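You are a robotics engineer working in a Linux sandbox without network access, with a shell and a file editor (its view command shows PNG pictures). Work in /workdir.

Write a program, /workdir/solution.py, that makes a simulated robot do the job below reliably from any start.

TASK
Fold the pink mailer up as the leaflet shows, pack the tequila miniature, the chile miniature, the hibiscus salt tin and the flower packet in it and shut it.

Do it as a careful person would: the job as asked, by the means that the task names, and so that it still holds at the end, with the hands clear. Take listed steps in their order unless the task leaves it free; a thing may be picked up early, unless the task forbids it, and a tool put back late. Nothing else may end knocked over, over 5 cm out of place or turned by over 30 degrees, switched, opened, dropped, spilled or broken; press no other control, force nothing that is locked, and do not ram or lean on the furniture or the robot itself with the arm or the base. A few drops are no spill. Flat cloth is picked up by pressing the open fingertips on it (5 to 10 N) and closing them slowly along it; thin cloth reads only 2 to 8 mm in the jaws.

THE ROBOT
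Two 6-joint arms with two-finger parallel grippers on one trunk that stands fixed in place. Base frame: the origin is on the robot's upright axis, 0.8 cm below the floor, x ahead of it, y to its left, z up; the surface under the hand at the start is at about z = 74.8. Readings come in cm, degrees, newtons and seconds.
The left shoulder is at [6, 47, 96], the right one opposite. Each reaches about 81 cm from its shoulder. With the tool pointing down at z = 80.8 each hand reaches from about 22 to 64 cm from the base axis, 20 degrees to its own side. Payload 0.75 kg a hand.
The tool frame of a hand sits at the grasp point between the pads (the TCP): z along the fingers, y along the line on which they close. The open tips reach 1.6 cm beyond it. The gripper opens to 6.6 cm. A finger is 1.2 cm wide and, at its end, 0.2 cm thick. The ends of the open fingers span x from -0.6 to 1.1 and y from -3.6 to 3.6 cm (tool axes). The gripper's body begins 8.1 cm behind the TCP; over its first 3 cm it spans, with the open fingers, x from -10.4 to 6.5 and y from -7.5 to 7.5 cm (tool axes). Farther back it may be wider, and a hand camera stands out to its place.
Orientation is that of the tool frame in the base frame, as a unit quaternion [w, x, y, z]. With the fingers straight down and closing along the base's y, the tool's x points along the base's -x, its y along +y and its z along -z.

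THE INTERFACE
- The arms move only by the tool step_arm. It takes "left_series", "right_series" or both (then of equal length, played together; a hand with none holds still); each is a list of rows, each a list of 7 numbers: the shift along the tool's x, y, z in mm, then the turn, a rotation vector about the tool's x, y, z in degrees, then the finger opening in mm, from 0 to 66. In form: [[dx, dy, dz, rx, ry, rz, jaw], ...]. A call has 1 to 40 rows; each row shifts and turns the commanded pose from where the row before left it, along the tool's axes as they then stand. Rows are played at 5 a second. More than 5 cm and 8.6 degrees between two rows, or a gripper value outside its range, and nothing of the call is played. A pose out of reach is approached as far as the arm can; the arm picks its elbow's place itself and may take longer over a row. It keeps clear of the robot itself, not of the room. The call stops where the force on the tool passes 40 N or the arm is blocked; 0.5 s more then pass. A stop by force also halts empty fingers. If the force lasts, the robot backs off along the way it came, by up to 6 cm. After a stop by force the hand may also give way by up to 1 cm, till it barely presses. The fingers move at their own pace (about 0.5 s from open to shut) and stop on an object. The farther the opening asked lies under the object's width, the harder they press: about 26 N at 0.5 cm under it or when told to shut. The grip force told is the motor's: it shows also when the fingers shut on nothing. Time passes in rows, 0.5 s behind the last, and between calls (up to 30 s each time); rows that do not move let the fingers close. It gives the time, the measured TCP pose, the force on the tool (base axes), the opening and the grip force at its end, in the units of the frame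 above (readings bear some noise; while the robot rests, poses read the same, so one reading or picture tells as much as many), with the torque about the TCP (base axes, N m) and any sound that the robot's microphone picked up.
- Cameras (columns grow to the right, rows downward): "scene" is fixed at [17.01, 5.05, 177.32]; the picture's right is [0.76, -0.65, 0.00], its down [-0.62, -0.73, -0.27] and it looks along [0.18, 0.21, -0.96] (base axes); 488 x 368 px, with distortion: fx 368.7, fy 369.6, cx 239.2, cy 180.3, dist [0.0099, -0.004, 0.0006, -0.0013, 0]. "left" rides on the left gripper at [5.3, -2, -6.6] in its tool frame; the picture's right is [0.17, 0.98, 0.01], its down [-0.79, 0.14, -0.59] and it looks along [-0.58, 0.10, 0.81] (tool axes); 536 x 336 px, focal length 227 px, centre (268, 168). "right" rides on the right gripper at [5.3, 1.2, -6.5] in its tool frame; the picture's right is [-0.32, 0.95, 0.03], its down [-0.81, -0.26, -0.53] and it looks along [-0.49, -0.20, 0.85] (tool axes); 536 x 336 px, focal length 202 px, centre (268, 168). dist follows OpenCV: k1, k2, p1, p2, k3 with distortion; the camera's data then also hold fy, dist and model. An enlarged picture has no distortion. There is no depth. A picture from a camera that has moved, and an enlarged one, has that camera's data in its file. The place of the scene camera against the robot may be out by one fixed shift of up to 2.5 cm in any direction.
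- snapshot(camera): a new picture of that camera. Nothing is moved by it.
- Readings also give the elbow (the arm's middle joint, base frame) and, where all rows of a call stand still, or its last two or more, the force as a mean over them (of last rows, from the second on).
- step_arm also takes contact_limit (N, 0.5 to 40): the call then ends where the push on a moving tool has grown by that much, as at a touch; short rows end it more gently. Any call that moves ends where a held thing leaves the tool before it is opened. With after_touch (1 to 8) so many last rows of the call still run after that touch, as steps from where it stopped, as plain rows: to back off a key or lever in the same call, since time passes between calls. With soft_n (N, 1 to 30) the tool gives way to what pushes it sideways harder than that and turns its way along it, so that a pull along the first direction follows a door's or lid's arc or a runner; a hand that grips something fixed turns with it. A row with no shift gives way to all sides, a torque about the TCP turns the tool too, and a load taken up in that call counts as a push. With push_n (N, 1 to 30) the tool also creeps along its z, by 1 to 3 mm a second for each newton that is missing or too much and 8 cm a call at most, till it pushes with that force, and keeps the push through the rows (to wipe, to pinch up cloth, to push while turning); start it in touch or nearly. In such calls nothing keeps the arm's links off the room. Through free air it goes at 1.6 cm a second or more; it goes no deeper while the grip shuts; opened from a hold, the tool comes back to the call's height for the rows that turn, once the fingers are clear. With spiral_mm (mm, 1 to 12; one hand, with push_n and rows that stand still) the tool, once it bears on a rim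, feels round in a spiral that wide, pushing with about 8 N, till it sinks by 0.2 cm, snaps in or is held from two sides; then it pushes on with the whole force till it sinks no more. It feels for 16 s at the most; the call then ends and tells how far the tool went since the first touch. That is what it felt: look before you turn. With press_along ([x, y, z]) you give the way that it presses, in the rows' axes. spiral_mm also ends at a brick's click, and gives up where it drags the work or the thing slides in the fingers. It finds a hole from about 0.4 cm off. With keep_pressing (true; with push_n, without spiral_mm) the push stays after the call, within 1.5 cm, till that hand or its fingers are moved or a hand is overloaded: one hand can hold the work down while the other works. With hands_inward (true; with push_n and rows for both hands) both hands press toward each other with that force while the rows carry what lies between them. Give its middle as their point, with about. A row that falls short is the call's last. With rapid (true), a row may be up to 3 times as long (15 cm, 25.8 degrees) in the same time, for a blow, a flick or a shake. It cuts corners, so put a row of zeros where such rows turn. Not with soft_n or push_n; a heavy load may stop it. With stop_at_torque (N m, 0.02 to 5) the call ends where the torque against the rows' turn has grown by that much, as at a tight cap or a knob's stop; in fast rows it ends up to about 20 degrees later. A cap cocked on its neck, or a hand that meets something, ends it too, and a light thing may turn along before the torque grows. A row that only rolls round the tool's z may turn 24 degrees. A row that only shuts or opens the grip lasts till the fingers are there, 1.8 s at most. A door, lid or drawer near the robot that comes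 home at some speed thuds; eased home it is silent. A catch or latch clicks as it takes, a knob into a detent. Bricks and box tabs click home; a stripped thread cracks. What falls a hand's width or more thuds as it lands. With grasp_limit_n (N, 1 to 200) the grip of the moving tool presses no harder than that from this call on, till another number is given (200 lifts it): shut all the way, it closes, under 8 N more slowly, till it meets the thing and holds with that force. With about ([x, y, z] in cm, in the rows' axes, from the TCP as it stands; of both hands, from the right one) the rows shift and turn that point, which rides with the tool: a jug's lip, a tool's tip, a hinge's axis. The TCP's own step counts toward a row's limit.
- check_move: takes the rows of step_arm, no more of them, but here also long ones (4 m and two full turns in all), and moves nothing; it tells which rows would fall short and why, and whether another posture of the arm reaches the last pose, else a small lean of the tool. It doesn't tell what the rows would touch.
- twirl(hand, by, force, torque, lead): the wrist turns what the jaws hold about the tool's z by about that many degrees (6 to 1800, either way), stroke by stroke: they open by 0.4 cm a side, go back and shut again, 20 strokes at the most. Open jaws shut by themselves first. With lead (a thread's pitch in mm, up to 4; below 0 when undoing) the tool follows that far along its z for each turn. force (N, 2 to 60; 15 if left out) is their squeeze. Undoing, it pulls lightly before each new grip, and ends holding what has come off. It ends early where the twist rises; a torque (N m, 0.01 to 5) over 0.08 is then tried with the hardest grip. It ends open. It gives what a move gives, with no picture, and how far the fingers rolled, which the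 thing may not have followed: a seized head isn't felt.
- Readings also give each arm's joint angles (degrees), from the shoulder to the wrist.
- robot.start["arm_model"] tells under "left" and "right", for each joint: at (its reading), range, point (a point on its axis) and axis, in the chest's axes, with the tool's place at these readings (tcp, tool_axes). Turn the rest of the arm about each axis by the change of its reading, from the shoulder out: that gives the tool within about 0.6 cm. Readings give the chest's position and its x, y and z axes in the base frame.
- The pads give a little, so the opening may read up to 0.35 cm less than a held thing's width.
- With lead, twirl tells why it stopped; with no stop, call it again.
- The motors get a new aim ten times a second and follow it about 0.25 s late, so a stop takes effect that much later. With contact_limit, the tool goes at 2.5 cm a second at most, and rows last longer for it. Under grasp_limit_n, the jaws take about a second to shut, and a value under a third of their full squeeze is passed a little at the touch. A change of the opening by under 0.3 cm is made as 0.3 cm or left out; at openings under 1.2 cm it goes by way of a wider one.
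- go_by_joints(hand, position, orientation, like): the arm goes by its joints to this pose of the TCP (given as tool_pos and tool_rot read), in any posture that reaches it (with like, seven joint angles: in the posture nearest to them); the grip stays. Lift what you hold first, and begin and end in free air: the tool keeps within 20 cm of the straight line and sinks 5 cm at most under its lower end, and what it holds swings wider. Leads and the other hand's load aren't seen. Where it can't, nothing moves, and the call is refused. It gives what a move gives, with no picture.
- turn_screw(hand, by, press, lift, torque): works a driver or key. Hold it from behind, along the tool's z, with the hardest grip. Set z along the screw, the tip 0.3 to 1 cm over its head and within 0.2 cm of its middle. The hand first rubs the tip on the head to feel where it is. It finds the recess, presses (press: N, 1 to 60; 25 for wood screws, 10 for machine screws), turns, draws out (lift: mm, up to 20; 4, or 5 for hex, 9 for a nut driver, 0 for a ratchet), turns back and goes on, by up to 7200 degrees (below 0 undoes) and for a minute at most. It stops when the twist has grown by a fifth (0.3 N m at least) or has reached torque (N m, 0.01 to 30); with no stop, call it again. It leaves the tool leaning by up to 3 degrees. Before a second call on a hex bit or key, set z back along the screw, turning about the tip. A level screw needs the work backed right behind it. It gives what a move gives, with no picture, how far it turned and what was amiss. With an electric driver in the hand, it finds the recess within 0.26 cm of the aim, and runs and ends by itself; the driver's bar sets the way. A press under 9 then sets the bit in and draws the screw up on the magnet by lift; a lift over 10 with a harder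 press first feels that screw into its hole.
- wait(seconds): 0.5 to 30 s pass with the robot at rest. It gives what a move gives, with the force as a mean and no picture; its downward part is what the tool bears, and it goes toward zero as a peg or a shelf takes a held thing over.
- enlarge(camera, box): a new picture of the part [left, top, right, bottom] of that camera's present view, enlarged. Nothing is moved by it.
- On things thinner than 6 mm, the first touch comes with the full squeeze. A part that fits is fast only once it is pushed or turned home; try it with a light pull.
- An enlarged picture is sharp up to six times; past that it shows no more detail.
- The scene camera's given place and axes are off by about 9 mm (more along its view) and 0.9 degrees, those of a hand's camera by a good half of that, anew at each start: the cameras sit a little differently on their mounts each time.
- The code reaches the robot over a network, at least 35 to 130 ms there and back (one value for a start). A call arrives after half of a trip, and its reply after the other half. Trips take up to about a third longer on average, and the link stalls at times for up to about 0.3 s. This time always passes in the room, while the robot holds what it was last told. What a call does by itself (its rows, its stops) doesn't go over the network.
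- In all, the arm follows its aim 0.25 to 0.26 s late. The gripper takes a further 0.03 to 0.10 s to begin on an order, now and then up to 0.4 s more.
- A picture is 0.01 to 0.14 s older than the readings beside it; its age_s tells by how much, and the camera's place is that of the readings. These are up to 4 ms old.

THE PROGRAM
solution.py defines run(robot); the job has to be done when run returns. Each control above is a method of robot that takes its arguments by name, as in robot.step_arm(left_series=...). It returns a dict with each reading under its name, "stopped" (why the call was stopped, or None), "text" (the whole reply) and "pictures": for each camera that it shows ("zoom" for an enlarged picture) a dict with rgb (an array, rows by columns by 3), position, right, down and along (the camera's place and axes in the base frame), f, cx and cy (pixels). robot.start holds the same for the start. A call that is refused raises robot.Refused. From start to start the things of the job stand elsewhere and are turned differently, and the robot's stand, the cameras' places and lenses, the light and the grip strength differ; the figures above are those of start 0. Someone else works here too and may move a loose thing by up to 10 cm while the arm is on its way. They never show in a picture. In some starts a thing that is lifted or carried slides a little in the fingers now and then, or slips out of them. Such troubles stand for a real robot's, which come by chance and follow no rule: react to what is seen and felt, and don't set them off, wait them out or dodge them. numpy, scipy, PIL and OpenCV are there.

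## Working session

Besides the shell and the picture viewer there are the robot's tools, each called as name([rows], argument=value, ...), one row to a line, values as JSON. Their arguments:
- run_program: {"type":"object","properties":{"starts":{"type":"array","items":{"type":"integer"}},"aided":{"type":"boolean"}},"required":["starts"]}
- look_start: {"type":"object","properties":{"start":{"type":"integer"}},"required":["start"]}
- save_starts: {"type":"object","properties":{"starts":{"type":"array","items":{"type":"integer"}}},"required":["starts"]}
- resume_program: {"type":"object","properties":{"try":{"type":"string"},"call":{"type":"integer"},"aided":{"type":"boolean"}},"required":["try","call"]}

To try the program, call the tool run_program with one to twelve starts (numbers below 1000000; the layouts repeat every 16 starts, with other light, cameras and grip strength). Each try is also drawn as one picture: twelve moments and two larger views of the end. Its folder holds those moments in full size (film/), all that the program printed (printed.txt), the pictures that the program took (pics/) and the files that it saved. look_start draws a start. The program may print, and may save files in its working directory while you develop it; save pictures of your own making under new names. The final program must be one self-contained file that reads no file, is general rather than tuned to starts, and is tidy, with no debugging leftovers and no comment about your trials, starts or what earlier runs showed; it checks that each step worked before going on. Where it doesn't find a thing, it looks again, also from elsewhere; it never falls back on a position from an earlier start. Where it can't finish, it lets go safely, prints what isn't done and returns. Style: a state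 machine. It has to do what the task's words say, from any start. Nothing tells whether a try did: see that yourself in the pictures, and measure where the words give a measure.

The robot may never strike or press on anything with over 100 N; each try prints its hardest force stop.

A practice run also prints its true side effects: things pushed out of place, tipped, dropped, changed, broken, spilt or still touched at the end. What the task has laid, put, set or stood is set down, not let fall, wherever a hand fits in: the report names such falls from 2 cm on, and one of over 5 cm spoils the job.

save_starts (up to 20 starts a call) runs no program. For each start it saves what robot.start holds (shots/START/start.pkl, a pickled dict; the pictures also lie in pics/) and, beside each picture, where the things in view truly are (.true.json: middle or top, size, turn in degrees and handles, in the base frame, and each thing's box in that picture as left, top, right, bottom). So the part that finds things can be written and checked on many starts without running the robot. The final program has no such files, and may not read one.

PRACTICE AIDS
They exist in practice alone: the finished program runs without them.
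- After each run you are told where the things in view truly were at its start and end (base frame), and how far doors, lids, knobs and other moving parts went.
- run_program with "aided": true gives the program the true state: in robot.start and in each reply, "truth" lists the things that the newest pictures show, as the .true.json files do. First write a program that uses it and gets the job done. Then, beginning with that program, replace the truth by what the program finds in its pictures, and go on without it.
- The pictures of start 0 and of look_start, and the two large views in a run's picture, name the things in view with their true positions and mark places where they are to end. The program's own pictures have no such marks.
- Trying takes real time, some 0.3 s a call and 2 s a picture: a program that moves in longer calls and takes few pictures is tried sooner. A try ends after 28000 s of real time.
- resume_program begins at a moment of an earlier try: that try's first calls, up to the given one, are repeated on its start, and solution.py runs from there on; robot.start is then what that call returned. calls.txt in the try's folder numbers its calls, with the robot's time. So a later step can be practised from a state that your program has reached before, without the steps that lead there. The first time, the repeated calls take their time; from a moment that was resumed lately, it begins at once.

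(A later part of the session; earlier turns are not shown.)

run_program(starts=[284,285,286,287,288,289,290,291,292,293,294,295], aided=false)

```text
start 284: the program ran to its end; ended at 1132 s after 629 calls; force stops 0; side effects: none; picture: runs/107_start284/film.png
truly, at the start (base frame, cm): pink mailer middle [29.5, 22.6, 73.9], turned -102.0 degrees; tequila miniature middle [43.6, -15.3, 74.7], turned -51.0 degrees; pink mailer inside top [29.9, 22.5, 74.1], turned -102.0 degrees; chile miniature middle [34.0, -3.0, 74.7], turned -6.0 degrees; hibiscus salt tin middle [52.9, 36.3, 74.7], turned -37.0 degrees; flower packet middle [40.4, 50.2, 74.7], turned 56.0 degrees; pink mailer right wall top middle [26.1, 6.7, 73.9], turned to 0.0 degrees (shut 90.0, open 0.0); pink mailer right inner wall middle [25.5, 3.4, 73.9], turned to 0.0 degrees (shut 90.0, open 0.0); pink mailer right outer wall middle [26.9, 10.0, 73.9], turned to -0.0 degrees (shut 90.0, open 0.0); pink mailer right back ear middle [35.6, 8.9, 73.9], turned to 0.0 degrees (shut 90.0, open 0.0); pink mailer right front ear middle [18.4, 12.6, 73.9], turned to -0.0 degrees (shut 90.0, open 0.0); pink mailer left inner wall middle [33.6, 41.8, 73.9], turned to 0.0 degrees (shut 90.0, open 0.0); pink mailer left wall top middle [32.9, 38.6, 73.9], turned to 0.0 degrees (shut 90.0, open 0.0); pink mailer right lid wing middle [44.7, 8.2, 73.9], turned to 0.0 degrees (shut 90.0, open 0.0); pink mailer left outer wall middle [32.2, 35.2, 73.9], turned to -0.0 degrees (shut 90.0, open 0.0); pink mailer back wall middle [38.3, 20.8, 73.9], turned to -0.0 degrees (shut 90.0, open 0.0)
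truly, at the end (base frame, cm): pink mailer middle [36.9, 6.6, 73.9], turned -95.0 degrees; pink mailer left wall top middle [37.7, 16.1, 80.1], turned to 80.4 degrees (shut 90.0, open 0.0); pink mailer right wall top middle [36.1, -2.9, 80.1], turned to 89.1 degrees (shut 90.0, open 0.0); vodka bottle middle [35.5, -53.5, 91.9], turned -85.0 degrees; pink mailer left outer wall middle [37.8, 16.4, 77.0], turned to 89.6 degrees (shut 90.0, open 0.0); pink mailer left inner wall middle [37.7, 15.7, 77.2], turned to 98.9 degrees (shut 90.0, open 0.0); pink mailer right outer wall middle [36.1, -3.2, 77.0], turned to 89.5 degrees (shut 90.0, open 0.0); pink mailer right lid wing middle [36.2, -2.1, 77.6], turned to 89.0 degrees (shut 90.0, open 0.0); pink mailer right inner wall middle [36.2, -2.5, 77.1], turned to 90.3 degrees (shut 90.0, open 0.0); pink mailer lid middle [37.0, 6.6, 79.8], turned to 91.1 degrees (shut 90.0, open 0.0); dry vermouth bottle middle [57.9, -52.8, 111.1], turned -139.0 degrees
truly, parts that move: pink mailer right wall top turns from 90 (shut) to 0 (open) degrees: 0 at the start, 0 to 99.6 on the way, 89.1 at the end; pink mailer right inner wall turns from 90 (shut) to 0 (open) degrees: 0 at the start, -4 to 109.4 on the way, 90.3 at the end; pink mailer right outer wall turns from 90 (shut) to 0 (open) degrees: -0 at the start, -0 to 90.5 on the way, 89.5 at the end; pink mailer right back ear turns from 90 (shut) to 0 (open) degrees: 0 at the start, -14.6 to 143.7 on the way, 89.5 at the end; pink mailer right front ear turns from 90 (shut) to 0 (open) degrees: -0 at the start, -17.5 to 152.5 on the way, 89.5 at the end; pink mailer left inner wall turns from 90 (shut) to 0 (open) degrees: 0 at the start, 0 to 110.8 on the way, 98.9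 at the end; pink mailer left wall top turns from 90 (shut) to 0 (open) degrees: 0 at the start, 0 to 98.7 on the way, 80.4 at the end; pink mailer right lid wing turns from 90 (shut) to 0 (open) degrees: 0 at the start, -0.7 to 89 on the way, 89 at the end

start 285: the program ran to its end; ended at 1107 s after 616 calls; force stops 0; side effects: none; picture: runs/107_start285/film.png
truly, at the start (base frame, cm): pink mailer middle [48.4, 13.1, 73.4], turned 38.0 degrees; tequila miniature middle [31.2, -11.7, 74.1], turned 154.0 degrees; pink mailer inside top [48.1, 13.5, 73.5], turned 38.0 degrees; chile miniature middle [51.3, 44.7, 74.1], turned -52.0 degrees; hibiscus salt tin middle [51.3, -16.3, 74.1], turned -93.0 degrees; flower packet middle [36.2, 45.8, 74.1], turned 24.0 degrees; pink mailer left inner wall middle [32.9, 1.0, 73.4], turned to 0.0 degrees (shut 90.0, open 0.0); pink mailer left wall top middle [35.5, 3.1, 73.4], turned to 0.0 degrees (shut 90.0, open 0.0); pink mailer left outer wall middle [38.2, 5.2, 73.4], turned to -0.0 degrees (shut 90.0, open 0.0); pink mailer tuck flap middle [32.2, 33.7, 73.4], turned to -0.0 degrees (shut 90.0, open 0.0); pink mailer right lid wing middle [46.0, 33.9, 73.4], turned to 0.0 degrees (shut 90.0, open 0.0); pink mailer left back ear middle [33.4, 12.6, 73.4], turned to 0.0 degrees (shut 90.0, open 0.0); pink mailer lid middle [37.4, 27.1, 73.4], turned to -0.0 degrees (shut 90.0, open 0.0); pink mailer left front ear middle [44.3, -1.3, 73.4], turned to -0.0 degrees (shut 90.0, open 0.0); pink mailer left lid wing middle [28.7, 20.4, 73.4], turned to 0.0 degrees (shut 90.0, open 0.0); pink mailer right back ear middle [52.5, 27.6, 73.4], turned to 0.0 degrees (shut 90.0, open 0.0)
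truly, at the end (base frame, cm): pink mailer middle [37.8, 6.5, 73.4], turned -98.0 degrees; pink mailer left wall top middle [39.2, 16.0, 79.5], turned to 83.3 degrees (shut 90.0, open 0.0); pink mailer right wall top middle [36.4, -2.9, 79.5], turned to 89.3 degrees (shut 90.0, open 0.0); pink mailer left outer wall middle [39.3, 16.3, 76.4], turned to 89.6 degrees (shut 90.0, open 0.0); pink mailer left inner wall middle [39.2, 15.6, 76.5], turned to 96.0 degrees (shut 90.0, open 0.0); pink mailer right outer wall middle [36.4, -3.2, 76.4], turned to 89.5 degrees (shut 90.0, open 0.0); pink mailer right lid wing middle [36.6, -2.1, 77.0], turned to 89.0 degrees (shut 90.0, open 0.0); pink mailer right inner wall middle [36.5, -2.5, 76.5], turned to 90.0 degrees (shut 90.0, open 0.0); vodka bottle middle [42.9, -56.2, 91.6], turned -156.0 degrees; pink mailer lid middle [37.9, 6.5, 79.2], turned to 91.1 degrees (shut 90.0, open 0.0)
truly, parts that move: pink mailer left inner wall turns from 90 (shut) to 0 (open) degrees: 0 at the start, 0 to 110.6 on the way, 96 at the end; pink mailer left wall top turns from 90 (shut) to 0 (open) degrees: 0 at the start, -4.1 to 94.3 on the way, 83.3 at the end; pink mailer left outer wall turns from 90 (shut) to 0 (open) degrees: -0 at the start, -0 to 90.4 on the way, 89.6 at the end; pink mailer tuck flap turns from 90 (shut) to 0 (open) degrees: -0 at the start, -11.5 to 125.9 on the way, 88.5 at the end; pink mailer right lid wing turns from 90 (shut) to 0 (open) degrees: 0 at the start, -1 to 89.6 on the way, 89 at the end; pink mailer left back ear turns from 90 (shut) to 0 (open) degrees: 0 at the start, -14.3 to 144.3 on the way, 89.5 at the end; pink mailer lid turns from 90 (shut) to 0 (open) degrees: -0 at the start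, -21.5 to 91.1 on the way, 91.1 at the end; pink mailer left front ear turns from 90 (shut) to 0 (open) degrees: -0 at the start, -16.8 to 150.6 on the way, 89.5 at the end

start 286: the program ran to its end; ended at 1084 s after 609 calls; force stops 0; side effects: none; picture: runs/107_start286/film.png
truly, at the start (base frame, cm): pink mailer middle [34.9, 19.8, 74.2], turned -85.0 degrees; tequila miniature middle [38.5, -9.8, 74.9], turned -103.0 degrees; pink mailer inside top [35.3, 19.9, 74.3], turned -85.0 degrees; chile miniature middle [27.8, -14.3, 74.9], turned 0.0 degrees; hibiscus salt tin middle [51.8, 41.4, 75.0], turned 97.0 degrees; flower packet middle [33.3, 49.6, 75.0], turned 95.0 degrees; pink mailer left wall top middle [33.6, 36.1, 74.2], turned to 0.0 degrees (shut 90.0, open 0.0); pink mailer left outer wall middle [33.8, 32.7, 74.2], turned to -0.0 degrees (shut 90.0, open 0.0); pink mailer left inner wall middle [33.3, 39.4, 74.2], turned to 0.0 degrees (shut 90.0, open 0.0); pink mailer right front ear middle [27.1, 7.0, 74.2], turned to -0.0 degrees (shut 90.0, open 0.0); pink mailer right inner wall middle [36.5, 0.3, 74.2], turned to 0.0 degrees (shut 90.0, open 0.0); pink mailer right wall top middle [36.2, 3.6, 74.2], turned to 0.0 degrees (shut 90.0, open 0.0); pink mailer right outer wall middle [36.0, 7.0, 74.2], turned to -0.0 degrees (shut 90.0, open 0.0); pink mailer left front ear middle [25.1, 31.2, 74.2], turned to -0.0 degrees (shut 90.0, open 0.0); pink mailer left back ear middle [42.7, 32.6, 74.2], turned to 0.0 degrees (shut 90.0, open 0.0); pink mailer right back ear middle [44.7, 8.5, 74.2], turned to 0.0 degrees (shut 90.0, open 0.0)
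truly, at the end (base frame, cm): pink mailer middle [36.8, 7.6, 74.2], turned -93.0 degrees; pink mailer left wall top middle [37.3, 17.1, 80.3], turned to 87.9 degrees (shut 90.0, open 0.0); pink mailer right wall top middle [36.4, -2.0, 80.3], turned to 86.3 degrees (shut 90.0, open 0.0); pink mailer left outer wall middle [37.3, 17.4, 77.3], turned to 89.5 degrees (shut 90.0, open 0.0); pink mailer left inner wall middle [37.3, 16.7, 77.3], turned to 91.5 degrees (shut 90.0, open 0.0); pink mailer right outer wall middle [36.4, -2.3, 77.3], turned to 89.6 degrees (shut 90.0, open 0.0); pink mailer right lid wing middle [36.5, -1.2, 77.8], turned to 89.0 degrees (shut 90.0, open 0.0); pink mailer right inner wall middle [36.4, -1.6, 77.3], turned to 93.1 degrees (shut 90.0, open 0.0); pink mailer lid middle [36.9, 7.6, 80.0], turned to 91.1 degrees (shut 90.0, open 0.0); vodka bottle middle [48.6, -53.7, 93.6], turned -95.0 degrees; pink mailer front wall middle [30.9, 7.8, 77.2], turned to 89.1 degrees (shut 90.0, open 0.0); pink mailer tuck flap middle [31.2, 7.8, 77.1], turned to 88.5 degrees (shut 90.0, open 0.0)
truly, parts that move: pink mailer left wall top turns from 90 (shut) to 0 (open) degrees: 0 at the start, 0 to 99 on the way, 87.9 at the end; pink mailer left outer wall turns from 90 (shut) to 0 (open) degrees: -0 at the start, -0 to 90.1 on the way, 89.5 at the end; pink mailer left inner wall turns from 90 (shut) to 0 (open) degrees: 0 at the start, 0 to 110.6 on the way, 91.5 at the end; pink mailer right front ear turns from 90 (shut) to 0 (open) degrees: -0 at the start, -16.8 to 151.9 on the way, 89.5 at the end; pink mailer right inner wall turns from 90 (shut) to 0 (open) degrees: 0 at the start, -0.8 to 107.2 on the way, 93.1 at the end; pink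 mailer right wall top turns from 90 (shut) to 0 (open) degrees: 0 at the start, -0.1 to 98.7 on the way, 86.3 at the end; pink mailer right outer wall turns from 90 (shut) to 0 (open) degrees: -0 at the start, -0 to 90.4 on the way, 89.6 at the end; pink mailer left front ear turns from 90 (shut) to 0 (open) degrees: -0 at the start, -16.8 to 150.6 on the way, 89.5 at the end

start 287: the program ran to its end; ended at 1115 s after 618 calls; force stops 0; side effects: none; picture: runs/107_start287/film.png
truly, at the start (base frame, cm): pink mailer middle [29.7, 21.7, 73.9], turned -90.0 degrees; tequila miniature middle [26.6, 51.1, 74.7], turned -84.0 degrees; pink mailer inside top [30.1, 21.7, 74.0], turned -90.0 degrees; chile miniature middle [33.6, -13.4, 74.7], turned -150.0 degrees; hibiscus salt tin middle [50.9, 48.4, 74.6], turned 25.0 degrees; flower packet middle [22.9, -11.1, 74.6], turned -52.0 degrees; pink mailer right inner wall middle [29.5, 2.1, 73.9], turned to 0.0 degrees (shut 90.0, open 0.0); pink mailer right wall top middle [29.6, 5.4, 73.9], turned to 0.0 degrees (shut 90.0, open 0.0); pink mailer right outer wall middle [29.6, 8.8, 73.9], turned to -0.0 degrees (shut 90.0, open 0.0); pink mailer right front ear middle [20.8, 9.6, 73.9], turned to -0.0 degrees (shut 90.0, open 0.0); pink mailer right back ear middle [38.4, 9.5, 73.9], turned to 0.0 degrees (shut 90.0, open 0.0); pink mailer left inner wall middle [29.8, 41.3, 73.9], turned to 0.0 degrees (shut 90.0, open 0.0); pink mailer left wall top middle [29.8, 38.0, 73.9], turned to 0.0 degrees (shut 90.0, open 0.0); pink mailer left back ear middle [38.6, 33.7, 73.9], turned to 0.0 degrees (shut 90.0, open 0.0); pink mailer left outer wall middle [29.8, 34.6, 73.9], turned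 to -0.0 degrees (shut 90.0, open 0.0); pink mailer right lid wing middle [47.4, 10.6, 73.9], turned to 0.0 degrees (shut 90.0, open 0.0)
truly, at the end (base frame, cm): pink mailer middle [38.4, 5.0, 73.9], turned -107.0 degrees; pink mailer right wall top middle [35.6, -4.1, 80.0], turned to 89.7 degrees (shut 90.0, open 0.0); vodka bottle middle [42.5, -48.1, 92.0], turned -125.0 degrees; dry vermouth bottle middle [56.1, -44.3, 111.7], turned -110.0 degrees; pink mailer right outer wall middle [35.5, -4.4, 76.9], turned to 89.5 degrees (shut 90.0, open 0.0); pink mailer left wall top middle [41.2, 14.1, 80.0], turned to 86.1 degrees (shut 90.0, open 0.0); pink mailer right lid wing middle [35.9, -3.4, 77.5], turned to 89.0 degrees (shut 90.0, open 0.0); pink mailer right inner wall middle [35.7, -3.8, 77.0], turned to 89.6 degrees (shut 90.0, open 0.0); pink mailer left front ear middle [38.0, 15.0, 76.8], turned to 89.5 degrees (shut 90.0, open 0.0); pink mailer left outer wall middle [41.3, 14.4, 76.9], turned to 89.6 degrees (shut 90.0, open 0.0); pink mailer left inner wall middle [41.1, 13.7, 77.0], turned to 93.2 degrees (shut 90.0, open 0.0); pink mailer lid middle [38.4, 5.0, 79.7], turned to 91.1 degrees (shut 90.0, open 0.0)
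truly, parts that move: pink mailer right inner wall turns from 90 (shut) to 0 (open) degrees: 0 at the start, 0 to 110.3 on the way, 89.6 at the end; pink mailer right wall top turns from 90 (shut) to 0 (open) degrees: 0 at the start, 0 to 98.1 on the way, 89.7 at the end; pink mailer right outer wall turns from 90 (shut) to 0 (open) degrees: -0 at the start, -0 to 90.4 on the way, 89.5 at the end; pink mailer right front ear turns from 90 (shut) to 0 (open) degrees: -0 at the start, -11.3 to 151.6 on the way, 89.5 at the end; pink mailer right back ear turns from 90 (shut) to 0 (open) degrees: 0 at the start, -11.5 to 141.1 on the way, 89.5 at the end; pink mailer left inner wall turns from 90 (shut) to 0 (open) degrees: 0 at the start, 0 to 104.5 on the way, 93.2 at the end; pink mailer left wall top turns from 90 (shut) to 0 (open) degrees: 0 at the start, -1.4 to 99.2 on the way, 86.1 at the end; pink mailer left back ear turns from 90 (shut) to 0 (open) degrees: 0 at the start, -11.5 to 141.8 on the way, 89.5 at the end
lead_in: the tuck flap is not behind the front wall

start 288: the program ran to its end; ended at 1194 s after 648 calls; force stops 0; side effects: none; picture: runs/107_start288/film.png
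truly, at the start (base frame, cm): pink mailer middle [42.5, 23.2, 75.0], turned 86.0 degrees; tequila miniature middle [30.9, -17.4, 75.7], turned 110.0 degrees; pink mailer inside top [42.1, 23.2, 75.1], turned 86.0 degrees; chile miniature middle [24.7, 41.4, 75.7], turned 115.0 degrees; hibiscus salt tin middle [53.7, -7.2, 75.7], turned 24.0 degrees; flower packet middle [60.6, 41.6, 75.8], turned -106.0 degrees; pink mailer left inner wall middle [41.0, 3.6, 75.0], turned to 0.0 degrees (shut 90.0, open 0.0); pink mailer right back ear middle [34.6, 35.9, 75.0], turned to 0.0 degrees (shut 90.0, open 0.0); pink mailer right lid wing middle [25.5, 35.4, 75.0], turned to 0.0 degrees (shut 90.0, open 0.0); pink mailer left wall top middle [41.3, 6.9, 75.0], turned to 0.0 degrees (shut 90.0, open 0.0); pink mailer right outer wall middle [43.4, 36.1, 75.0], turned to -0.0 degrees (shut 90.0, open 0.0); pink mailer left outer wall middle [41.5, 10.3, 75.0], turned to -0.0 degrees (shut 90.0, open 0.0); pink mailer left back ear middle [32.8, 11.8, 75.0], turned to 0.0 degrees (shut 90.0, open 0.0); pink mailer right wall top middle [43.7, 39.4, 75.0], turned to 0.0 degrees (shut 90.0, open 0.0); pink mailer right inner wall middle [43.9, 42.8, 75.0], turned to 0.0 degrees (shut 90.0, open 0.0); pink mailer back wall middle [33.5, 23.8, 75.0], turned to -0.0 degrees (shut 90.0, open 0.0)
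truly, at the end (base frame, cm): pink mailer middle [36.8, 6.7, 75.0], turned -99.0 degrees; pink mailer left wall top middle [38.2, 16.1, 81.1], turned to 88.5 degrees (shut 90.0, open 0.0); pink mailer right wall top middle [35.4, -2.7, 81.1], turned to 85.4 degrees (shut 90.0, open 0.0); pink mailer left outer wall middle [38.3, 16.5, 78.1], turned to 89.5 degrees (shut 90.0, open 0.0); pink mailer left inner wall middle [38.2, 15.8, 78.1], turned to 90.8 degrees (shut 90.0, open 0.0); pink mailer right outer wall middle [35.4, -3.0, 78.1], turned to 89.6 degrees (shut 90.0, open 0.0); pink mailer right lid wing middle [35.6, -1.9, 78.6], turned to 89.0 degrees (shut 90.0, open 0.0); pink mailer right inner wall middle [35.5, -2.3, 78.1], turned to 93.9 degrees (shut 90.0, open 0.0); vodka bottle middle [35.6, -57.5, 93.0], turned -47.0 degrees; pink mailer lid middle [36.9, 6.7, 80.8], turned to 91.1 degrees (shut 90.0, open 0.0); pink mailer front wall middle [31.0, 7.6, 78.0], turned to 89.2 degrees (shut 90.0, open 0.0); pink mailer tuck flap middle [31.3, 7.6, 77.9], turned to 88.5 degrees (shut 90.0, open 0.0)
truly, parts that move: pink mailer left inner wall turns from 90 (shut) to 0 (open) degrees: 0 at the start, -0.9 to 110.2 on the way, 90.8 at the end; pink mailer right back ear turns from 90 (shut) to 0 (open) degrees: 0 at the start, -17 to 146.8 on the way, 89.5 at the end; pink mailer right lid wing turns from 90 (shut) to 0 (open) degrees: 0 at the start, -0.3 to 89.8 on the way, 89 at the end; pink mailer left wall top turns from 90 (shut) to 0 (open) degrees: 0 at the start, 0 to 98.3 on the way, 88.5 at the end; pink mailer right outer wall turns from 90 (shut) to 0 (open) degrees: -0 at the start, -0 to 90.4 on the way, 89.6 at the end; pink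 mailer left outer wall turns from 90 (shut) to 0 (open) degrees: -0 at the start, -0 to 90 on the way, 89.5 at the end; pink mailer left back ear turns from 90 (shut) to 0 (open) degrees: 0 at the start, -17 to 146.5 on the way, 89.5 at the end; pink mailer right wall top turns from 90 (shut) to 0 (open) degrees: 0 at the start, -1.4 to 98.2 on the way, 85.4 at the end

start 289: the program ran to its end; ended at 1040 s after 590 calls; force stops 0; side effects: none; picture: runs/107_start289/film.png
truly, at the start (base frame, cm): pink mailer middle [30.9, 24.3, 75.1], turned -102.0 degrees; tequila miniature middle [36.8, -13.8, 75.8], turned 98.0 degrees; pink mailer inside top [31.3, 24.2, 75.3], turned -102.0 degrees; chile miniature middle [43.0, -0.8, 75.8], turned -175.0 degrees; hibiscus salt tin middle [32.1, 51.8, 75.8], turned 100.0 degrees; flower packet middle [39.8, 55.1, 75.9], turned 7.0 degrees; pink mailer right inner wall middle [26.9, 5.1, 75.1], turned to 0.0 degrees (shut 90.0, open 0.0); pink mailer right wall top middle [27.6, 8.4, 75.1], turned to 0.0 degrees (shut 90.0, open 0.0); pink mailer right outer wall middle [28.3, 11.7, 75.1], turned to -0.0 degrees (shut 90.0, open 0.0); pink mailer right back ear middle [37.0, 10.6, 75.1], turned to 0.0 degrees (shut 90.0, open 0.0); pink mailer right front ear middle [19.8, 14.3, 75.1], turned to -0.0 degrees (shut 90.0, open 0.0); pink mailer right lid wing middle [46.1, 9.9, 75.1], turned to 0.0 degrees (shut 90.0, open 0.0); pink mailer back wall middle [39.7, 22.5, 75.1], turned to -0.0 degrees (shut 90.0, open 0.0); pink mailer front wall middle [22.2, 26.2, 75.1], turned to 0.0 degrees (shut 90.0, open 0.0); pink mailer left inner wall middle [35.0, 43.5, 75.1], turned to 0.0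 degrees (shut 90.0, open 0.0); pink mailer left wall top middle [34.3, 40.3, 75.1], turned to 0.0 degrees (shut 90.0, open 0.0)
truly, at the end (base frame, cm): pink mailer middle [38.1, 6.3, 75.1], turned -93.0 degrees; pink mailer right wall top middle [37.6, -3.2, 81.2], turned to 89.4 degrees (shut 90.0, open 0.0); pink mailer left wall top middle [38.7, 15.9, 81.3], turned to 80.4 degrees (shut 90.0, open 0.0); pink mailer right outer wall middle [37.6, -3.5, 78.2], turned to 89.5 degrees (shut 90.0, open 0.0); pink mailer right lid wing middle [37.7, -2.4, 78.7], turned to 89.0 degrees (shut 90.0, open 0.0); pink mailer right inner wall middle [37.6, -2.8, 78.2], turned to 89.9 degrees (shut 90.0, open 0.0); pink mailer left outer wall middle [38.7, 16.2, 78.2], turned to 89.6 degrees (shut 90.0, open 0.0); pink mailer left inner wall middle [38.6, 15.5, 78.3], turned to 98.9 degrees (shut 90.0, open 0.0); dry vermouth bottle middle [61.1, -42.1, 112.8], turned -138.0 degrees; vodka bottle middle [50.8, -50.0, 94.3], turned -120.0 degrees; pink mailer lid middle [38.2, 6.3, 81.0], turned to 91.1 degrees (shut 90.0, open 0.0); pink mailer front wall middle [32.2, 6.7, 78.1], turned to 89.1 degrees (shut 90.0, open 0.0); pink mailer tuck flap middle [32.5, 6.7, 78.0], turned to 88.5 degrees (shut 90.0, open 0.0)
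truly, parts that move: pink mailer right inner wall turns from 90 (shut) to 0 (open) degrees: 0 at the start, 0 to 110.1 on the way, 89.9 at the end; pink mailer right wall top turns from 90 (shut) to 0 (open) degrees: 0 at the start, 0 to 95.6 on the way, 89.4 at the end; pink mailer right outer wall turns from 90 (shut) to 0 (open) degrees: -0 at the start, -0 to 90.5 on the way, 89.5 at the end; pink mailer right back ear turns from 90 (shut) to 0 (open) degrees: 0 at the start, -11.5 to 138.7 on the way, 89.5 at the end; pink mailer right front ear turns from 90 (shut) to 0 (open) degrees: -0 at the start, -12.6 to 155.5 on the way, 89.5 at the end; pink mailer right lid wing turns from 90 (shut) to 0 (open) degrees: 0 at the start, -0.5 to 89.3 on the way, 89 at the end; pink mailer back wall turns from 90 (shut) to 0 (open) degrees: -0 at the start, -0.2 to 141.5 on the way, 91.2 at the end; pink mailer front wall turns from 90 (shut) to 0 (open) degrees: 0 at the start, 0 to 142.3 on the way, 89.1 at the end

start 290: the program ran to its end; ended at 1086 s after 633 calls; force stops 0; side effects: none; picture: runs/107_start290/film.png
truly, at the start (base frame, cm): pink mailer middle [33.3, 10.9, 75.0], turned -62.0 degrees; tequila miniature middle [39.2, 41.6, 75.7], turned 13.0 degrees; pink mailer inside top [33.7, 11.1, 75.1], turned -62.0 degrees; chile miniature middle [47.6, -13.5, 75.7], turned 60.0 degrees; hibiscus salt tin middle [55.8, 39.6, 75.8], turned -11.0 degrees; flower packet middle [30.3, -12.3, 75.8], turned -153.0 degrees; pink mailer right outer wall middle [39.5, -0.4, 75.0], turned to -0.0 degrees (shut 90.0, open 0.0); pink mailer right front ear middle [31.3, -3.9, 75.0], turned to -0.0 degrees (shut 90.0, open 0.0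); pink mailer right wall top middle [41.1, -3.4, 75.0], turned to 0.0 degrees (shut 90.0, open 0.0); pink mailer right inner wall middle [42.7, -6.3, 75.0], turned to 0.0 degrees (shut 90.0, open 0.0); pink mailer front wall middle [25.5, 6.7, 75.0], turned to 0.0 degrees (shut 90.0, open 0.0); pink mailer right back ear middle [46.8, 4.5, 75.0], turned to 0.0 degrees (shut 90.0, open 0.0); pink mailer back wall middle [41.2, 15.2, 75.0], turned to -0.0 degrees (shut 90.0, open 0.0); pink mailer right lid wing middle [54.2, 9.8, 75.0], turned to 0.0 degrees (shut 90.0, open 0.0); pink mailer lid middle [48.9, 19.4, 75.0], turned to -0.0 degrees (shut 90.0, open 0.0); pink mailer left lid wing middle [43.8, 29.0, 75.0], turned to 0.0 degrees (shut 90.0, open 0.0)
truly, at the end (base frame, cm): pink mailer middle [37.6, 6.3, 75.0], turned -100.0 degrees; pink mailer right wall top middle [35.9, -3.1, 81.1], turned to 86.5 degrees (shut 90.0, open 0.0); pink mailer left wall top middle [39.3, 15.7, 81.1], turned to 91.4 degrees (shut 90.0, open 0.0); pink mailer right outer wall middle [35.8, -3.4, 78.1], turned to 89.6 degrees (shut 90.0, open 0.0); pink mailer right lid wing middle [36.1, -2.3, 78.6], turned to 89.0 degrees (shut 90.0, open 0.0); pink mailer right inner wall middle [36.0, -2.7, 78.1], turned to 92.8 degrees (shut 90.0, open 0.0); vodka bottle middle [36.7, -54.7, 93.3], turned -120.0 degrees; pink mailer left outer wall middle [39.4, 16.0, 78.1], turned to 89.6 degrees (shut 90.0, open 0.0); pink mailer left lid wing middle [39.2, 14.9, 78.6], turned to 89.0 degrees (shut 90.0, open 0.0); pink mailer left inner wall middle [39.3, 15.3, 78.1], turned to 87.9 degrees (shut 90.0, open 0.0); pink mailer lid middle [37.6, 6.3, 80.9], turned to 91.1 degrees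 (shut 90.0, open 0.0); pink mailer front wall middle [31.8, 7.4, 78.0], turned to 89.2 degrees (shut 90.0, open 0.0); pink mailer tuck flap middle [32.1, 7.3, 77.9], turned to 88.5 degrees (shut 90.0, open 0.0)
truly, parts that move: pink mailer right outer wall turns from 90 (shut) to 0 (open) degrees: -0 at the start, -0 to 90.5 on the way, 89.6 at the end; pink mailer right front ear turns from 90 (shut) to 0 (open) degrees: -0 at the start, -10.6 to 154 on the way, 89.5 at the end; pink mailer right wall top turns from 90 (shut) to 0 (open) degrees: 0 at the start, 0 to 95 on the way, 86.5 at the end; pink mailer right inner wall turns from 90 (shut) to 0 (open) degrees: 0 at the start, 0 to 111.2 on the way, 92.8 at the end; pink mailer front wall turns from 90 (shut) to 0 (open) degrees: 0 at the start, 0 to 141.4 on the way, 89.2 at the end; pink mailer right back ear turns from 90 (shut) to 0 (open) degrees: 0 at the start, -17.5 to 143.3 on the way, 89.5 at the end; pink mailer back wall turns from 90 (shut) to 0 (open) degrees: -0 at the start, -0.1 to 143.8 on the way, 91.2 at the end; pink mailer right lid wing turns from 90 (shut) to 0 (open) degrees: 0 at the start, 0 to 89.1 on the way, 89 at the end

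start 291: the program ran to its end; ended at 1049 s after 583 calls; force stops 0; side effects: none; picture: runs/107_start291/film.png
truly, at the start (base frame, cm): pink mailer middle [50.9, 17.7, 73.8], turned 103.0 degrees; tequila miniature middle [49.1, -16.7, 74.5], turned -115.0 degrees; pink mailer inside top [50.5, 17.6, 73.9], turned 103.0 degrees; chile miniature middle [52.7, 48.9, 74.5], turned 49.0 degrees; hibiscus salt tin middle [28.5, 49.0, 74.6], turned 166.0 degrees; flower packet middle [29.7, -12.2, 74.5], turned -89.0 degrees; pink mailer left lid wing middle [35.9, 3.1, 73.8], turned to 0.0 degrees (shut 90.0, open 0.0); pink mailer left back ear middle [44.9, 3.9, 73.8], turned to 0.0 degrees (shut 90.0, open 0.0); pink mailer lid middle [33.6, 13.8, 73.8], turned to -0.0 degrees (shut 90.0, open 0.0); pink mailer tuck flap middle [25.4, 12.0, 73.8], turned to -0.0 degrees (shut 90.0, open 0.0); pink mailer right back ear middle [39.7, 27.6, 73.8], turned to 0.0 degrees (shut 90.0, open 0.0); pink mailer right lid wing middle [31.1, 24.5, 73.8], turned to 0.0 degrees (shut 90.0, open 0.0); pink mailer left wall top middle [54.5, 1.8, 73.8], turned to 0.0 degrees (shut 90.0, open 0.0); pink mailer left inner wall middle [55.2, -1.5, 73.8], turned to 0.0 degrees (shut 90.0, open 0.0); pink mailer left outer wall middle [53.7, 5.1, 73.8], turned to -0.0 degrees (shut 90.0, open 0.0); pink mailer back wall middle [42.2, 15.7, 73.8], turned to -0.0 degrees (shut 90.0, open 0.0)
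truly, at the end (base frame, cm): pink mailer middle [36.9, 7.1, 73.8], turned -95.0 degrees; pink mailer left wall top middle [37.7, 16.6, 80.0], turned to 79.8 degrees (shut 90.0, open 0.0); pink mailer right wall top middle [36.1, -2.4, 79.9], turned to 90.6 degrees (shut 90.0, open 0.0); pink mailer left outer wall middle [37.7, 16.9, 76.9], turned to 89.6 degrees (shut 90.0, open 0.0); pink mailer right front ear middle [32.8, -2.1, 76.8], turned to 89.5 degrees (shut 90.0, open 0.0); pink mailer left lid wing middle [37.7, 15.8, 77.4], turned to 89.0 degrees (shut 90.0, open 0.0); pink mailer left inner wall middle [37.7, 16.2, 77.0], turned to 99.4 degrees (shut 90.0, open 0.0); pink mailer right outer wall middle [36.1, -2.7, 76.9], turned to 89.5 degrees (shut 90.0, open 0.0); pink mailer right lid wing middle [36.2, -1.6, 77.4], turned to 89.0 degrees (shut 90.0, open 0.0); pink mailer right inner wall middle [36.1, -2.0, 76.9], turned to 88.7 degrees (shut 90.0, open 0.0); pink mailer lid middle [36.9, 7.1, 79.7], turned to 91.1 degrees (shut 90.0, open 0.0)
truly, parts that move: pink mailer left lid wing turns from 90 (shut) to 0 (open) degrees: 0 at the start, -2.5 to 89.6 on the way, 89 at the end; pink mailer left back ear turns from 90 (shut) to 0 (open) degrees: 0 at the start, -20.2 to 142.4 on the way, 89.5 at the end; pink mailer lid turns from 90 (shut) to 0 (open) degrees: -0 at the start, -24.5 to 91.1 on the way, 91.1 at the end; pink mailer tuck flap turns from 90 (shut) to 0 (open) degrees: -0 at the start, -13.1 to 125.4 on the way, 88.5 at the end; pink mailer right back ear turns from 90 (shut) to 0 (open) degrees: 0 at the start, -20.2 to 146.5 on the way, 89.5 at the end; pink mailer right lid wing turns from 90 (shut) to 0 (open) degrees: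 0 at the start, 0 to 90.7 on the way, 89 at the end; pink mailer left wall top turns from 90 (shut) to 0 (open) degrees: 0 at the start, -0.6 to 99.3 on the way, 79.8 at the end; pink mailer left inner wall turns from 90 (shut) to 0 (open) degrees: 0 at the start, -0.2 to 110.9 on the way, 99.4 at the end

start 292: the program ran to its end; ended at 1128 s after 613 calls; force stops 0; side effects: none; picture: runs/107_start292/film.png
truly, at the start (base frame, cm): pink mailer middle [28.6, 21.3, 74.5], turned -84.0 degrees; tequila miniature middle [31.5, 53.6, 75.2], turned 127.0 degrees; pink mailer inside top [29.0, 21.3, 74.7], turned -84.0 degrees; chile miniature middle [24.5, -16.0, 75.2], turned 130.0 degrees; hibiscus salt tin middle [48.5, -0.5, 75.3], turned -90.0 degrees; flower packet middle [44.9, 46.7, 75.3], turned -113.0 degrees; pink mailer right wall top middle [30.4, 5.1, 74.5], turned to 0.0 degrees (shut 90.0, open 0.0); pink mailer right inner wall middle [30.8, 1.8, 74.5], turned to 0.0 degrees (shut 90.0, open 0.0); pink mailer right outer wall middle [30.0, 8.5, 74.5], turned to -0.0 degrees (shut 90.0, open 0.0); pink mailer right front ear middle [21.2, 8.3, 74.5], turned to -0.0 degrees (shut 90.0, open 0.0); pink mailer right back ear middle [38.7, 10.2, 74.5], turned to 0.0 degrees (shut 90.0, open 0.0); pink mailer front wall middle [19.7, 20.3, 74.5], turned to 0.0 degrees (shut 90.0, open 0.0); pink mailer back wall middle [37.5, 22.3, 74.5], turned to -0.0 degrees (shut 90.0, open 0.0); pink mailer left inner wall middle [26.4, 40.8, 74.5], turned to 0.0 degrees (shut 90.0, open 0.0); pink mailer right lid wing middle [47.6, 12.4, 74.5], turned to 0.0 degrees (shut 90.0, open 0.0); pink mailer left wall top middle [26.8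, 37.5, 74.5], turned to 0.0 degrees (shut 90.0, open 0.0)
truly, at the end (base frame, cm): pink mailer middle [38.8, 6.2, 74.5], turned -97.0 degrees; vodka bottle middle [40.8, -48.4, 93.9], turned -41.0 degrees; pink mailer right wall top middle [37.6, -3.2, 80.7], turned to 85.7 degrees (shut 90.0, open 0.0); pink mailer left wall top middle [40.0, 15.7, 80.7], turned to 81.5 degrees (shut 90.0, open 0.0); pink mailer left outer wall middle [40.0, 16.0, 77.6], turned to 89.6 degrees (shut 90.0, open 0.0); pink mailer right outer wall middle [37.5, -3.6, 77.6], turned to 89.6 degrees (shut 90.0, open 0.0); pink mailer right lid wing middle [37.7, -2.5, 78.2], turned to 89.0 degrees (shut 90.0, open 0.0); pink mailer left inner wall middle [39.9, 15.3, 77.7], turned to 97.7 degrees (shut 90.0, open 0.0); pink mailer right inner wall middle [37.6, -2.9, 77.7], turned to 93.6 degrees (shut 90.0, open 0.0); dry vermouth bottle middle [61.9, -44.5, 112.9], turned -81.0 degrees; pink mailer lid middle [38.8, 6.2, 80.4], turned to 91.1 degrees (shut 90.0, open 0.0); leaflet middle [69.1, 25.1, 87.7], turned -81.0 degrees
truly, parts that move: pink mailer right wall top turns from 90 (shut) to 0 (open) degrees: 0 at the start, 0 to 98.7 on the way, 85.7 at the end; pink mailer right inner wall turns from 90 (shut) to 0 (open) degrees: 0 at the start, 0 to 110.2 on the way, 93.6 at the end; pink mailer right outer wall turns from 90 (shut) to 0 (open) degrees: -0 at the start, -0 to 90.4 on the way, 89.6 at the end; pink mailer right front ear turns from 90 (shut) to 0 (open) degrees: -0 at the start, -13.8 to 154.4 on the way, 89.5 at the end; pink mailer right back ear turns from 90 (shut) to 0 (open) degrees: 0 at the start, -11.4 to 143.8 on the way, 89.5 at the end;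 pink mailer front wall turns from 90 (shut) to 0 (open) degrees: 0 at the start, 0 to 142.9 on the way, 89.2 at the end; pink mailer back wall turns from 90 (shut) to 0 (open) degrees: -0 at the start, -0.1 to 141.4 on the way, 91.2 at the end; pink mailer left inner wall turns from 90 (shut) to 0 (open) degrees: 0 at the start, -3.3 to 109.1 on the way, 97.7 at the end
pack: the hibiscus salt tin is not where it was

start 293: the program ran to its end; ended at 1123 s after 621 calls; force stops 0; side effects: none; picture: runs/107_start293/film.png
truly, at the start (base frame, cm): pink mailer middle [35.3, 16.0, 74.5], turned -137.0 degrees; tequila miniature middle [23.3, -16.3, 75.3], turned -88.0 degrees; pink mailer inside top [35.6, 15.7, 74.6], turned -137.0 degrees; chile miniature middle [29.8, 41.2, 75.3], turned -125.0 degrees; hibiscus salt tin middle [46.4, 44.7, 75.2], turned -153.0 degrees; flower packet middle [48.7, -14.7, 75.3], turned -135.0 degrees; pink mailer right back ear middle [32.4, 1.3, 74.5], turned to 0.0 degrees (shut 90.0, open 0.0); pink mailer right lid wing middle [39.3, -4.6, 74.5], turned to 0.0 degrees (shut 90.0, open 0.0); pink mailer back wall middle [41.4, 9.4, 74.5], turned to -0.0 degrees (shut 90.0, open 0.0); pink mailer right outer wall middle [25.8, 7.2, 74.5], turned to -0.0 degrees (shut 90.0, open 0.0); pink mailer left front ear middle [38.2, 30.6, 74.5], turned to -0.0 degrees (shut 90.0, open 0.0); pink mailer lid middle [47.3, 2.9, 74.5], turned to -0.0 degrees (shut 90.0, open 0.0); pink mailer right wall top middle [23.3, 4.9, 74.5], turned to 0.0 degrees (shut 90.0, open 0.0); pink mailer right inner wall middle [20.9, 2.7, 74.5], turned to 0.0 degrees (shut 90.0, open 0.0); pink mailer left wall top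 middle [47.3, 27.0, 74.5], turned to 0.0 degrees (shut 90.0, open 0.0); pink mailer left inner wall middle [49.7, 29.2, 74.5], turned to 0.0 degrees (shut 90.0, open 0.0)
truly, at the end (base frame, cm): pink mailer middle [37.4, 6.7, 74.5], turned -93.0 degrees; pink mailer right wall top middle [36.9, -2.8, 80.6], turned to 87.3 degrees (shut 90.0, open 0.0); pink mailer left wall top middle [38.0, 16.2, 80.6], turned to 84.5 degrees (shut 90.0, open 0.0); pink mailer left outer wall middle [38.0, 16.5, 77.5], turned to 89.6 degrees (shut 90.0, open 0.0); pink mailer right outer wall middle [36.9, -3.1, 77.5], turned to 89.6 degrees (shut 90.0, open 0.0); pink mailer right lid wing middle [37.0, -2.0, 78.1], turned to 89.0 degrees (shut 90.0, open 0.0); pink mailer left inner wall middle [38.0, 15.8, 77.6], turned to 94.8 degrees (shut 90.0, open 0.0); pink mailer right inner wall middle [36.9, -2.4, 77.6], turned to 92.0 degrees (shut 90.0, open 0.0); vodka bottle middle [36.3, -59.8, 93.2], turned -138.0 degrees; pink mailer lid middle [37.5, 6.7, 80.3], turned to 91.1 degrees (shut 90.0, open 0.0); pink mailer front wall middle [31.5, 7.0, 77.5], turned to 89.1 degrees (shut 90.0, open 0.0); pink mailer tuck flap middle [31.8, 7.0, 77.4], turned to 88.5 degrees (shut 90.0, open 0.0)
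truly, parts that move: pink mailer right back ear turns from 90 (shut) to 0 (open) degrees: 0 at the start, -13.6 to 145.4 on the way, 89.5 at the end; pink mailer right lid wing turns from 90 (shut) to 0 (open) degrees: 0 at the start, -0.1 to 91.2 on the way, 89 at the end; pink mailer back wall turns from 90 (shut) to 0 (open) degrees: -0 at the start, -0.1 to 142.5 on the way, 91.2 at the end; pink mailer right outer wall turns from 90 (shut) to 0 (open) degrees: -0 at the start, -0 to 90.4 on the way, 89.6 at the end; pink mailer left front ear turns from 90 (shut) to 0 (open) degrees: -0 at the start, -14.9 to 151.3 on the way, 89.5 at the end; pink mailer lid turns from 90 (shut) to 0 (open) degrees: -0 at the start, -21.1 to 91.1 on the way, 91.1 at the end; pink mailer right wall top turns from 90 (shut) to 0 (open) degrees: 0 at the start, 0 to 98.6 on the way, 87.3 at the end; pink mailer right inner wall turns from 90 (shut) to 0 (open) degrees: 0 at the start, 0 to 109.8 on the way, 92 at the end

start 294: the program ran to its end; ended at 1130 s after 623 calls; force stops 0; side effects: none; picture: runs/107_start294/film.png
truly, at the start (base frame, cm): pink mailer middle [33.6, 8.9, 74.7], turned -71.0 degrees; tequila miniature middle [23.4, -11.4, 75.5], turned 0.0 degrees; pink mailer inside top [34.0, 9.0, 74.9], turned -71.0 degrees; chile miniature middle [33.5, 52.5, 75.5], turned 29.0 degrees; hibiscus salt tin middle [56.0, 29.7, 75.4], turned 24.0 degrees; flower packet middle [50.0, -9.4, 75.5], turned -162.0 degrees; pink mailer left lid wing middle [46.8, 25.1, 74.7], turned to 0.0 degrees (shut 90.0, open 0.0); pink mailer left back ear middle [37.9, 23.2, 74.7], turned to 0.0 degrees (shut 90.0, open 0.0); pink mailer right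 outer wall middle [37.9, -3.3, 74.7], turned to -0.0 degrees (shut 90.0, open 0.0); pink mailer right wall top middle [39.0, -6.5, 74.7], turned to 0.0 degrees (shut 90.0, open 0.0); pink mailer right front ear middle [29.3, -5.5, 74.7], turned to -0.0 degrees (shut 90.0, open 0.0); pink mailer right inner wall middle [40.1, -9.7, 74.7], turned to 0.0 degrees (shut 90.0, open 0.0); pink mailer left inner wall middle [27.1, 27.4, 74.7], turned to 0.0 degrees (shut 90.0, open 0.0); pink mailer left wall top middle [28.2, 24.2, 74.7], turned to 0.0 degrees (shut 90.0, open 0.0); pink mailer lid middle [50.3, 14.7, 74.7], turned to -0.0 degrees (shut 90.0, open 0.0); pink mailer left outer wall middle [29.3, 21.0, 74.7], turned to -0.0 degrees (shut 90.0, open 0.0)
truly, at the end (base frame, cm): pink mailer middle [38.2, 6.1, 74.7], turned -98.0 degrees; pink mailer right wall top middle [36.9, -3.3, 80.8], turned to 89.4 degrees (shut 90.0, open 0.0); pink mailer left wall top middle [39.5, 15.6, 80.9], turned to 84.6 degrees (shut 90.0, open 0.0); pink mailer right outer wall middle [36.8, -3.6, 77.8], turned to 89.5 degrees (shut 90.0, open 0.0); pink mailer left front ear middle [36.2, 16.0, 77.7], turned to 89.5 degrees (shut 90.0, open 0.0); pink mailer right lid wing middle [37.0, -2.5, 78.4], turned to 89.0 degrees (shut 90.0, open 0.0); pink mailer left outer wall middle [39.6, 15.9, 77.8], turned to 89.6 degrees (shut 90.0, open 0.0); pink mailer right inner wall middle [36.9, -2.9, 77.8], turned to 90.0 degrees (shut 90.0, open 0.0); pink mailer left inner wall middle [39.5, 15.2, 77.9], turned to 94.7 degrees (shut 90.0, open 0.0); pink mailer lid middle [38.2, 6.1, 80.6], turned to 91.1 degrees (shut 90.0, open 0.0); vodka bottle middle [37.6, -61.4, 93.8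], turned -117.0 degrees; pink mailer front wall middle [32.3, 7.0, 77.8], turned to 89.1 degrees (shut 90.0, open 0.0); pink mailer tuck flap middle [32.6, 6.9, 77.7], turned to 88.5 degrees (shut 90.0, open 0.0)
truly, parts that move: pink mailer left lid wing turns from 90 (shut) to 0 (open) degrees: 0 at the start, -1.6 to 90.4 on the way, 89 at the end; pink mailer left back ear turns from 90 (shut) to 0 (open) degrees: 0 at the start, -13.6 to 147.9 on the way, 89.5 at the end; pink mailer right outer wall turns from 90 (shut) to 0 (open) degrees: -0 at the start, -0 to 90.4 on the way, 89.5 at the end; pink mailer right wall top turns from 90 (shut) to 0 (open) degrees: 0 at the start, 0 to 98.3 on the way, 89.4 at the end; pink mailer right front ear turns from 90 (shut) to 0 (open) degrees: -0 at the start, -14.4 to 151 on the way, 89.5 at the end; pink mailer right inner wall turns from 90 (shut) to 0 (open) degrees: 0 at the start, 0 to 109.8 on the way, 90 at the end; pink mailer left inner wall turns from 90 (shut) to 0 (open) degrees: 0 at the start, 0 to 110.7 on the way, 94.7 at the end; pink mailer left wall top turns from 90 (shut) to 0 (open) degrees: 0 at the start, -1.2 to 99.3 on the way, 84.6 at the end

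start 295: the program ran to its end; ended at 1094 s after 588 calls; force stops 0; side effects: none; picture: runs/107_start295/film.png
truly, at the start (base frame, cm): pink mailer middle [33.4, 22.6, 74.2], turned 26.0 degrees; tequila miniature middle [28.2, -13.4, 74.9], turned 95.0 degrees; pink mailer inside top [33.3, 23.0, 74.3], turned 26.0 degrees; chile miniature middle [54.7, -4.3, 74.9], turned -71.0 degrees; hibiscus salt tin middle [42.5, 49.0, 75.0], turned 180.0 degrees; flower packet middle [57.8, 48.2, 74.9], turned 40.0 degrees; pink mailer left front ear middle [26.5, 9.3, 74.2], turned to -0.0 degrees (shut 90.0, open 0.0); pink mailer front wall middle [37.4, 14.6, 74.2], turned to 0.0 degrees (shut 90.0, open 0.0); pink mailer left outer wall middle [21.9, 16.9, 74.2], turned to -0.0 degrees (shut 90.0, open 0.0); pink mailer left wall top middle [18.9, 15.3, 74.2], turned to -0.0 degrees (shut 90.0, open 0.0); pink mailer left inner wall middle [15.9, 13.9, 74.2], turned to -0.0 degrees (shut 90.0, open 0.0); pink mailer back wall middle [29.5, 30.6, 74.2], turned to -0.0 degrees (shut 90.0, open 0.0); pink mailer lid middle [25.6, 38.5, 74.2], turned to -0.0 degrees (shut 90.0, open 0.0); pink mailer left back ear middle [18.7, 25.1, 74.2], turned to 0.0 degrees (shut 90.0, open 0.0); pink mailer right back ear middle [40.4, 35.9, 74.2], turned to 0.0 degrees (shut 90.0, open 0.0); pink mailer right lid wing middle [35.3, 43.4, 74.2], turned to 0.0 degrees (shut 90.0, open 0.0)
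truly, at the end (base frame, cm): pink mailer middle [38.4, 6.9, 74.2], turned -95.0 degrees; pink mailer left wall top middle [39.1, 16.4, 80.3], turned to 89.1 degrees (shut 90.0, open 0.0); pink mailer right wall top middle [37.6, -2.6, 80.3], turned to 87.2 degrees (shut 90.0, open 0.0); pink mailer left outer wall middle [39.2, 16.7, 77.3], turned to 89.5 degrees (shut 90.0, open 0.0); pink mailer right front ear middle [34.3, -2.3, 77.2], turned to 89.5 degrees (shut 90.0, open 0.0); pink mailer left lid wing middle [39.1, 15.6, 77.8], turned to 89.0 degrees (shut 90.0, open 0.0); pink mailer left inner wall middle [39.1, 16.0, 77.3], turned to 90.2 degrees (shut 90.0, open 0.0); pink mailer right outer wall middle [37.5, -2.9, 77.3], turned to 89.6 degrees (shut 90.0, open 0.0); pink mailer right lid wing middle [37.7, -1.8, 77.8], turned to 89.0 degrees (shut 90.0, open 0.0); pink mailer right inner wall middle [37.6, -2.2, 77.3], turned to 92.1 degrees (shut 90.0, open 0.0); pink mailer lid middle [38.4, 6.9, 80.1], turned to 91.1 degrees (shut 90.0, open 0.0); vodka bottle middle [49.0, -54.6, 92.3], turned -134.0 degrees
truly, parts that move: pink mailer left front ear turns from 90 (shut) to 0 (open) degrees: -0 at the start, -17 to 152.4 on the way, 89.5 at the end; pink mailer front wall turns from 90 (shut) to 0 (open) degrees: 0 at the start, 0 to 143.9 on the way, 89.1 at the end; pink mailer left outer wall turns from 90 (shut) to 0 (open) degrees: -0 at the start, -0 to 90.4 on the way, 89.5 at the end; pink mailer left wall top turns from 90 (shut) to 0 (open) degrees: -0 at the start, -1.4 to 99.3 on the way, 89.1 at the end; pink mailer left inner wall turns from 90 (shut) to 0 (open) degrees: -0 at the start, -0 to 107.1 on the way, 90.2 at the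 end; pink mailer back wall turns from 90 (shut) to 0 (open) degrees: -0 at the start, -0 to 144.5 on the way, 91.2 at the end; pink mailer lid turns from 90 (shut) to 0 (open) degrees: -0 at the start, -24.3 to 91.1 on the way, 91.1 at the end; pink mailer left back ear turns from 90 (shut) to 0 (open) degrees: 0 at the start, -19.4 to 143.8 on the way, 89.5 at the end
pack: the chile miniature is not where it was
```

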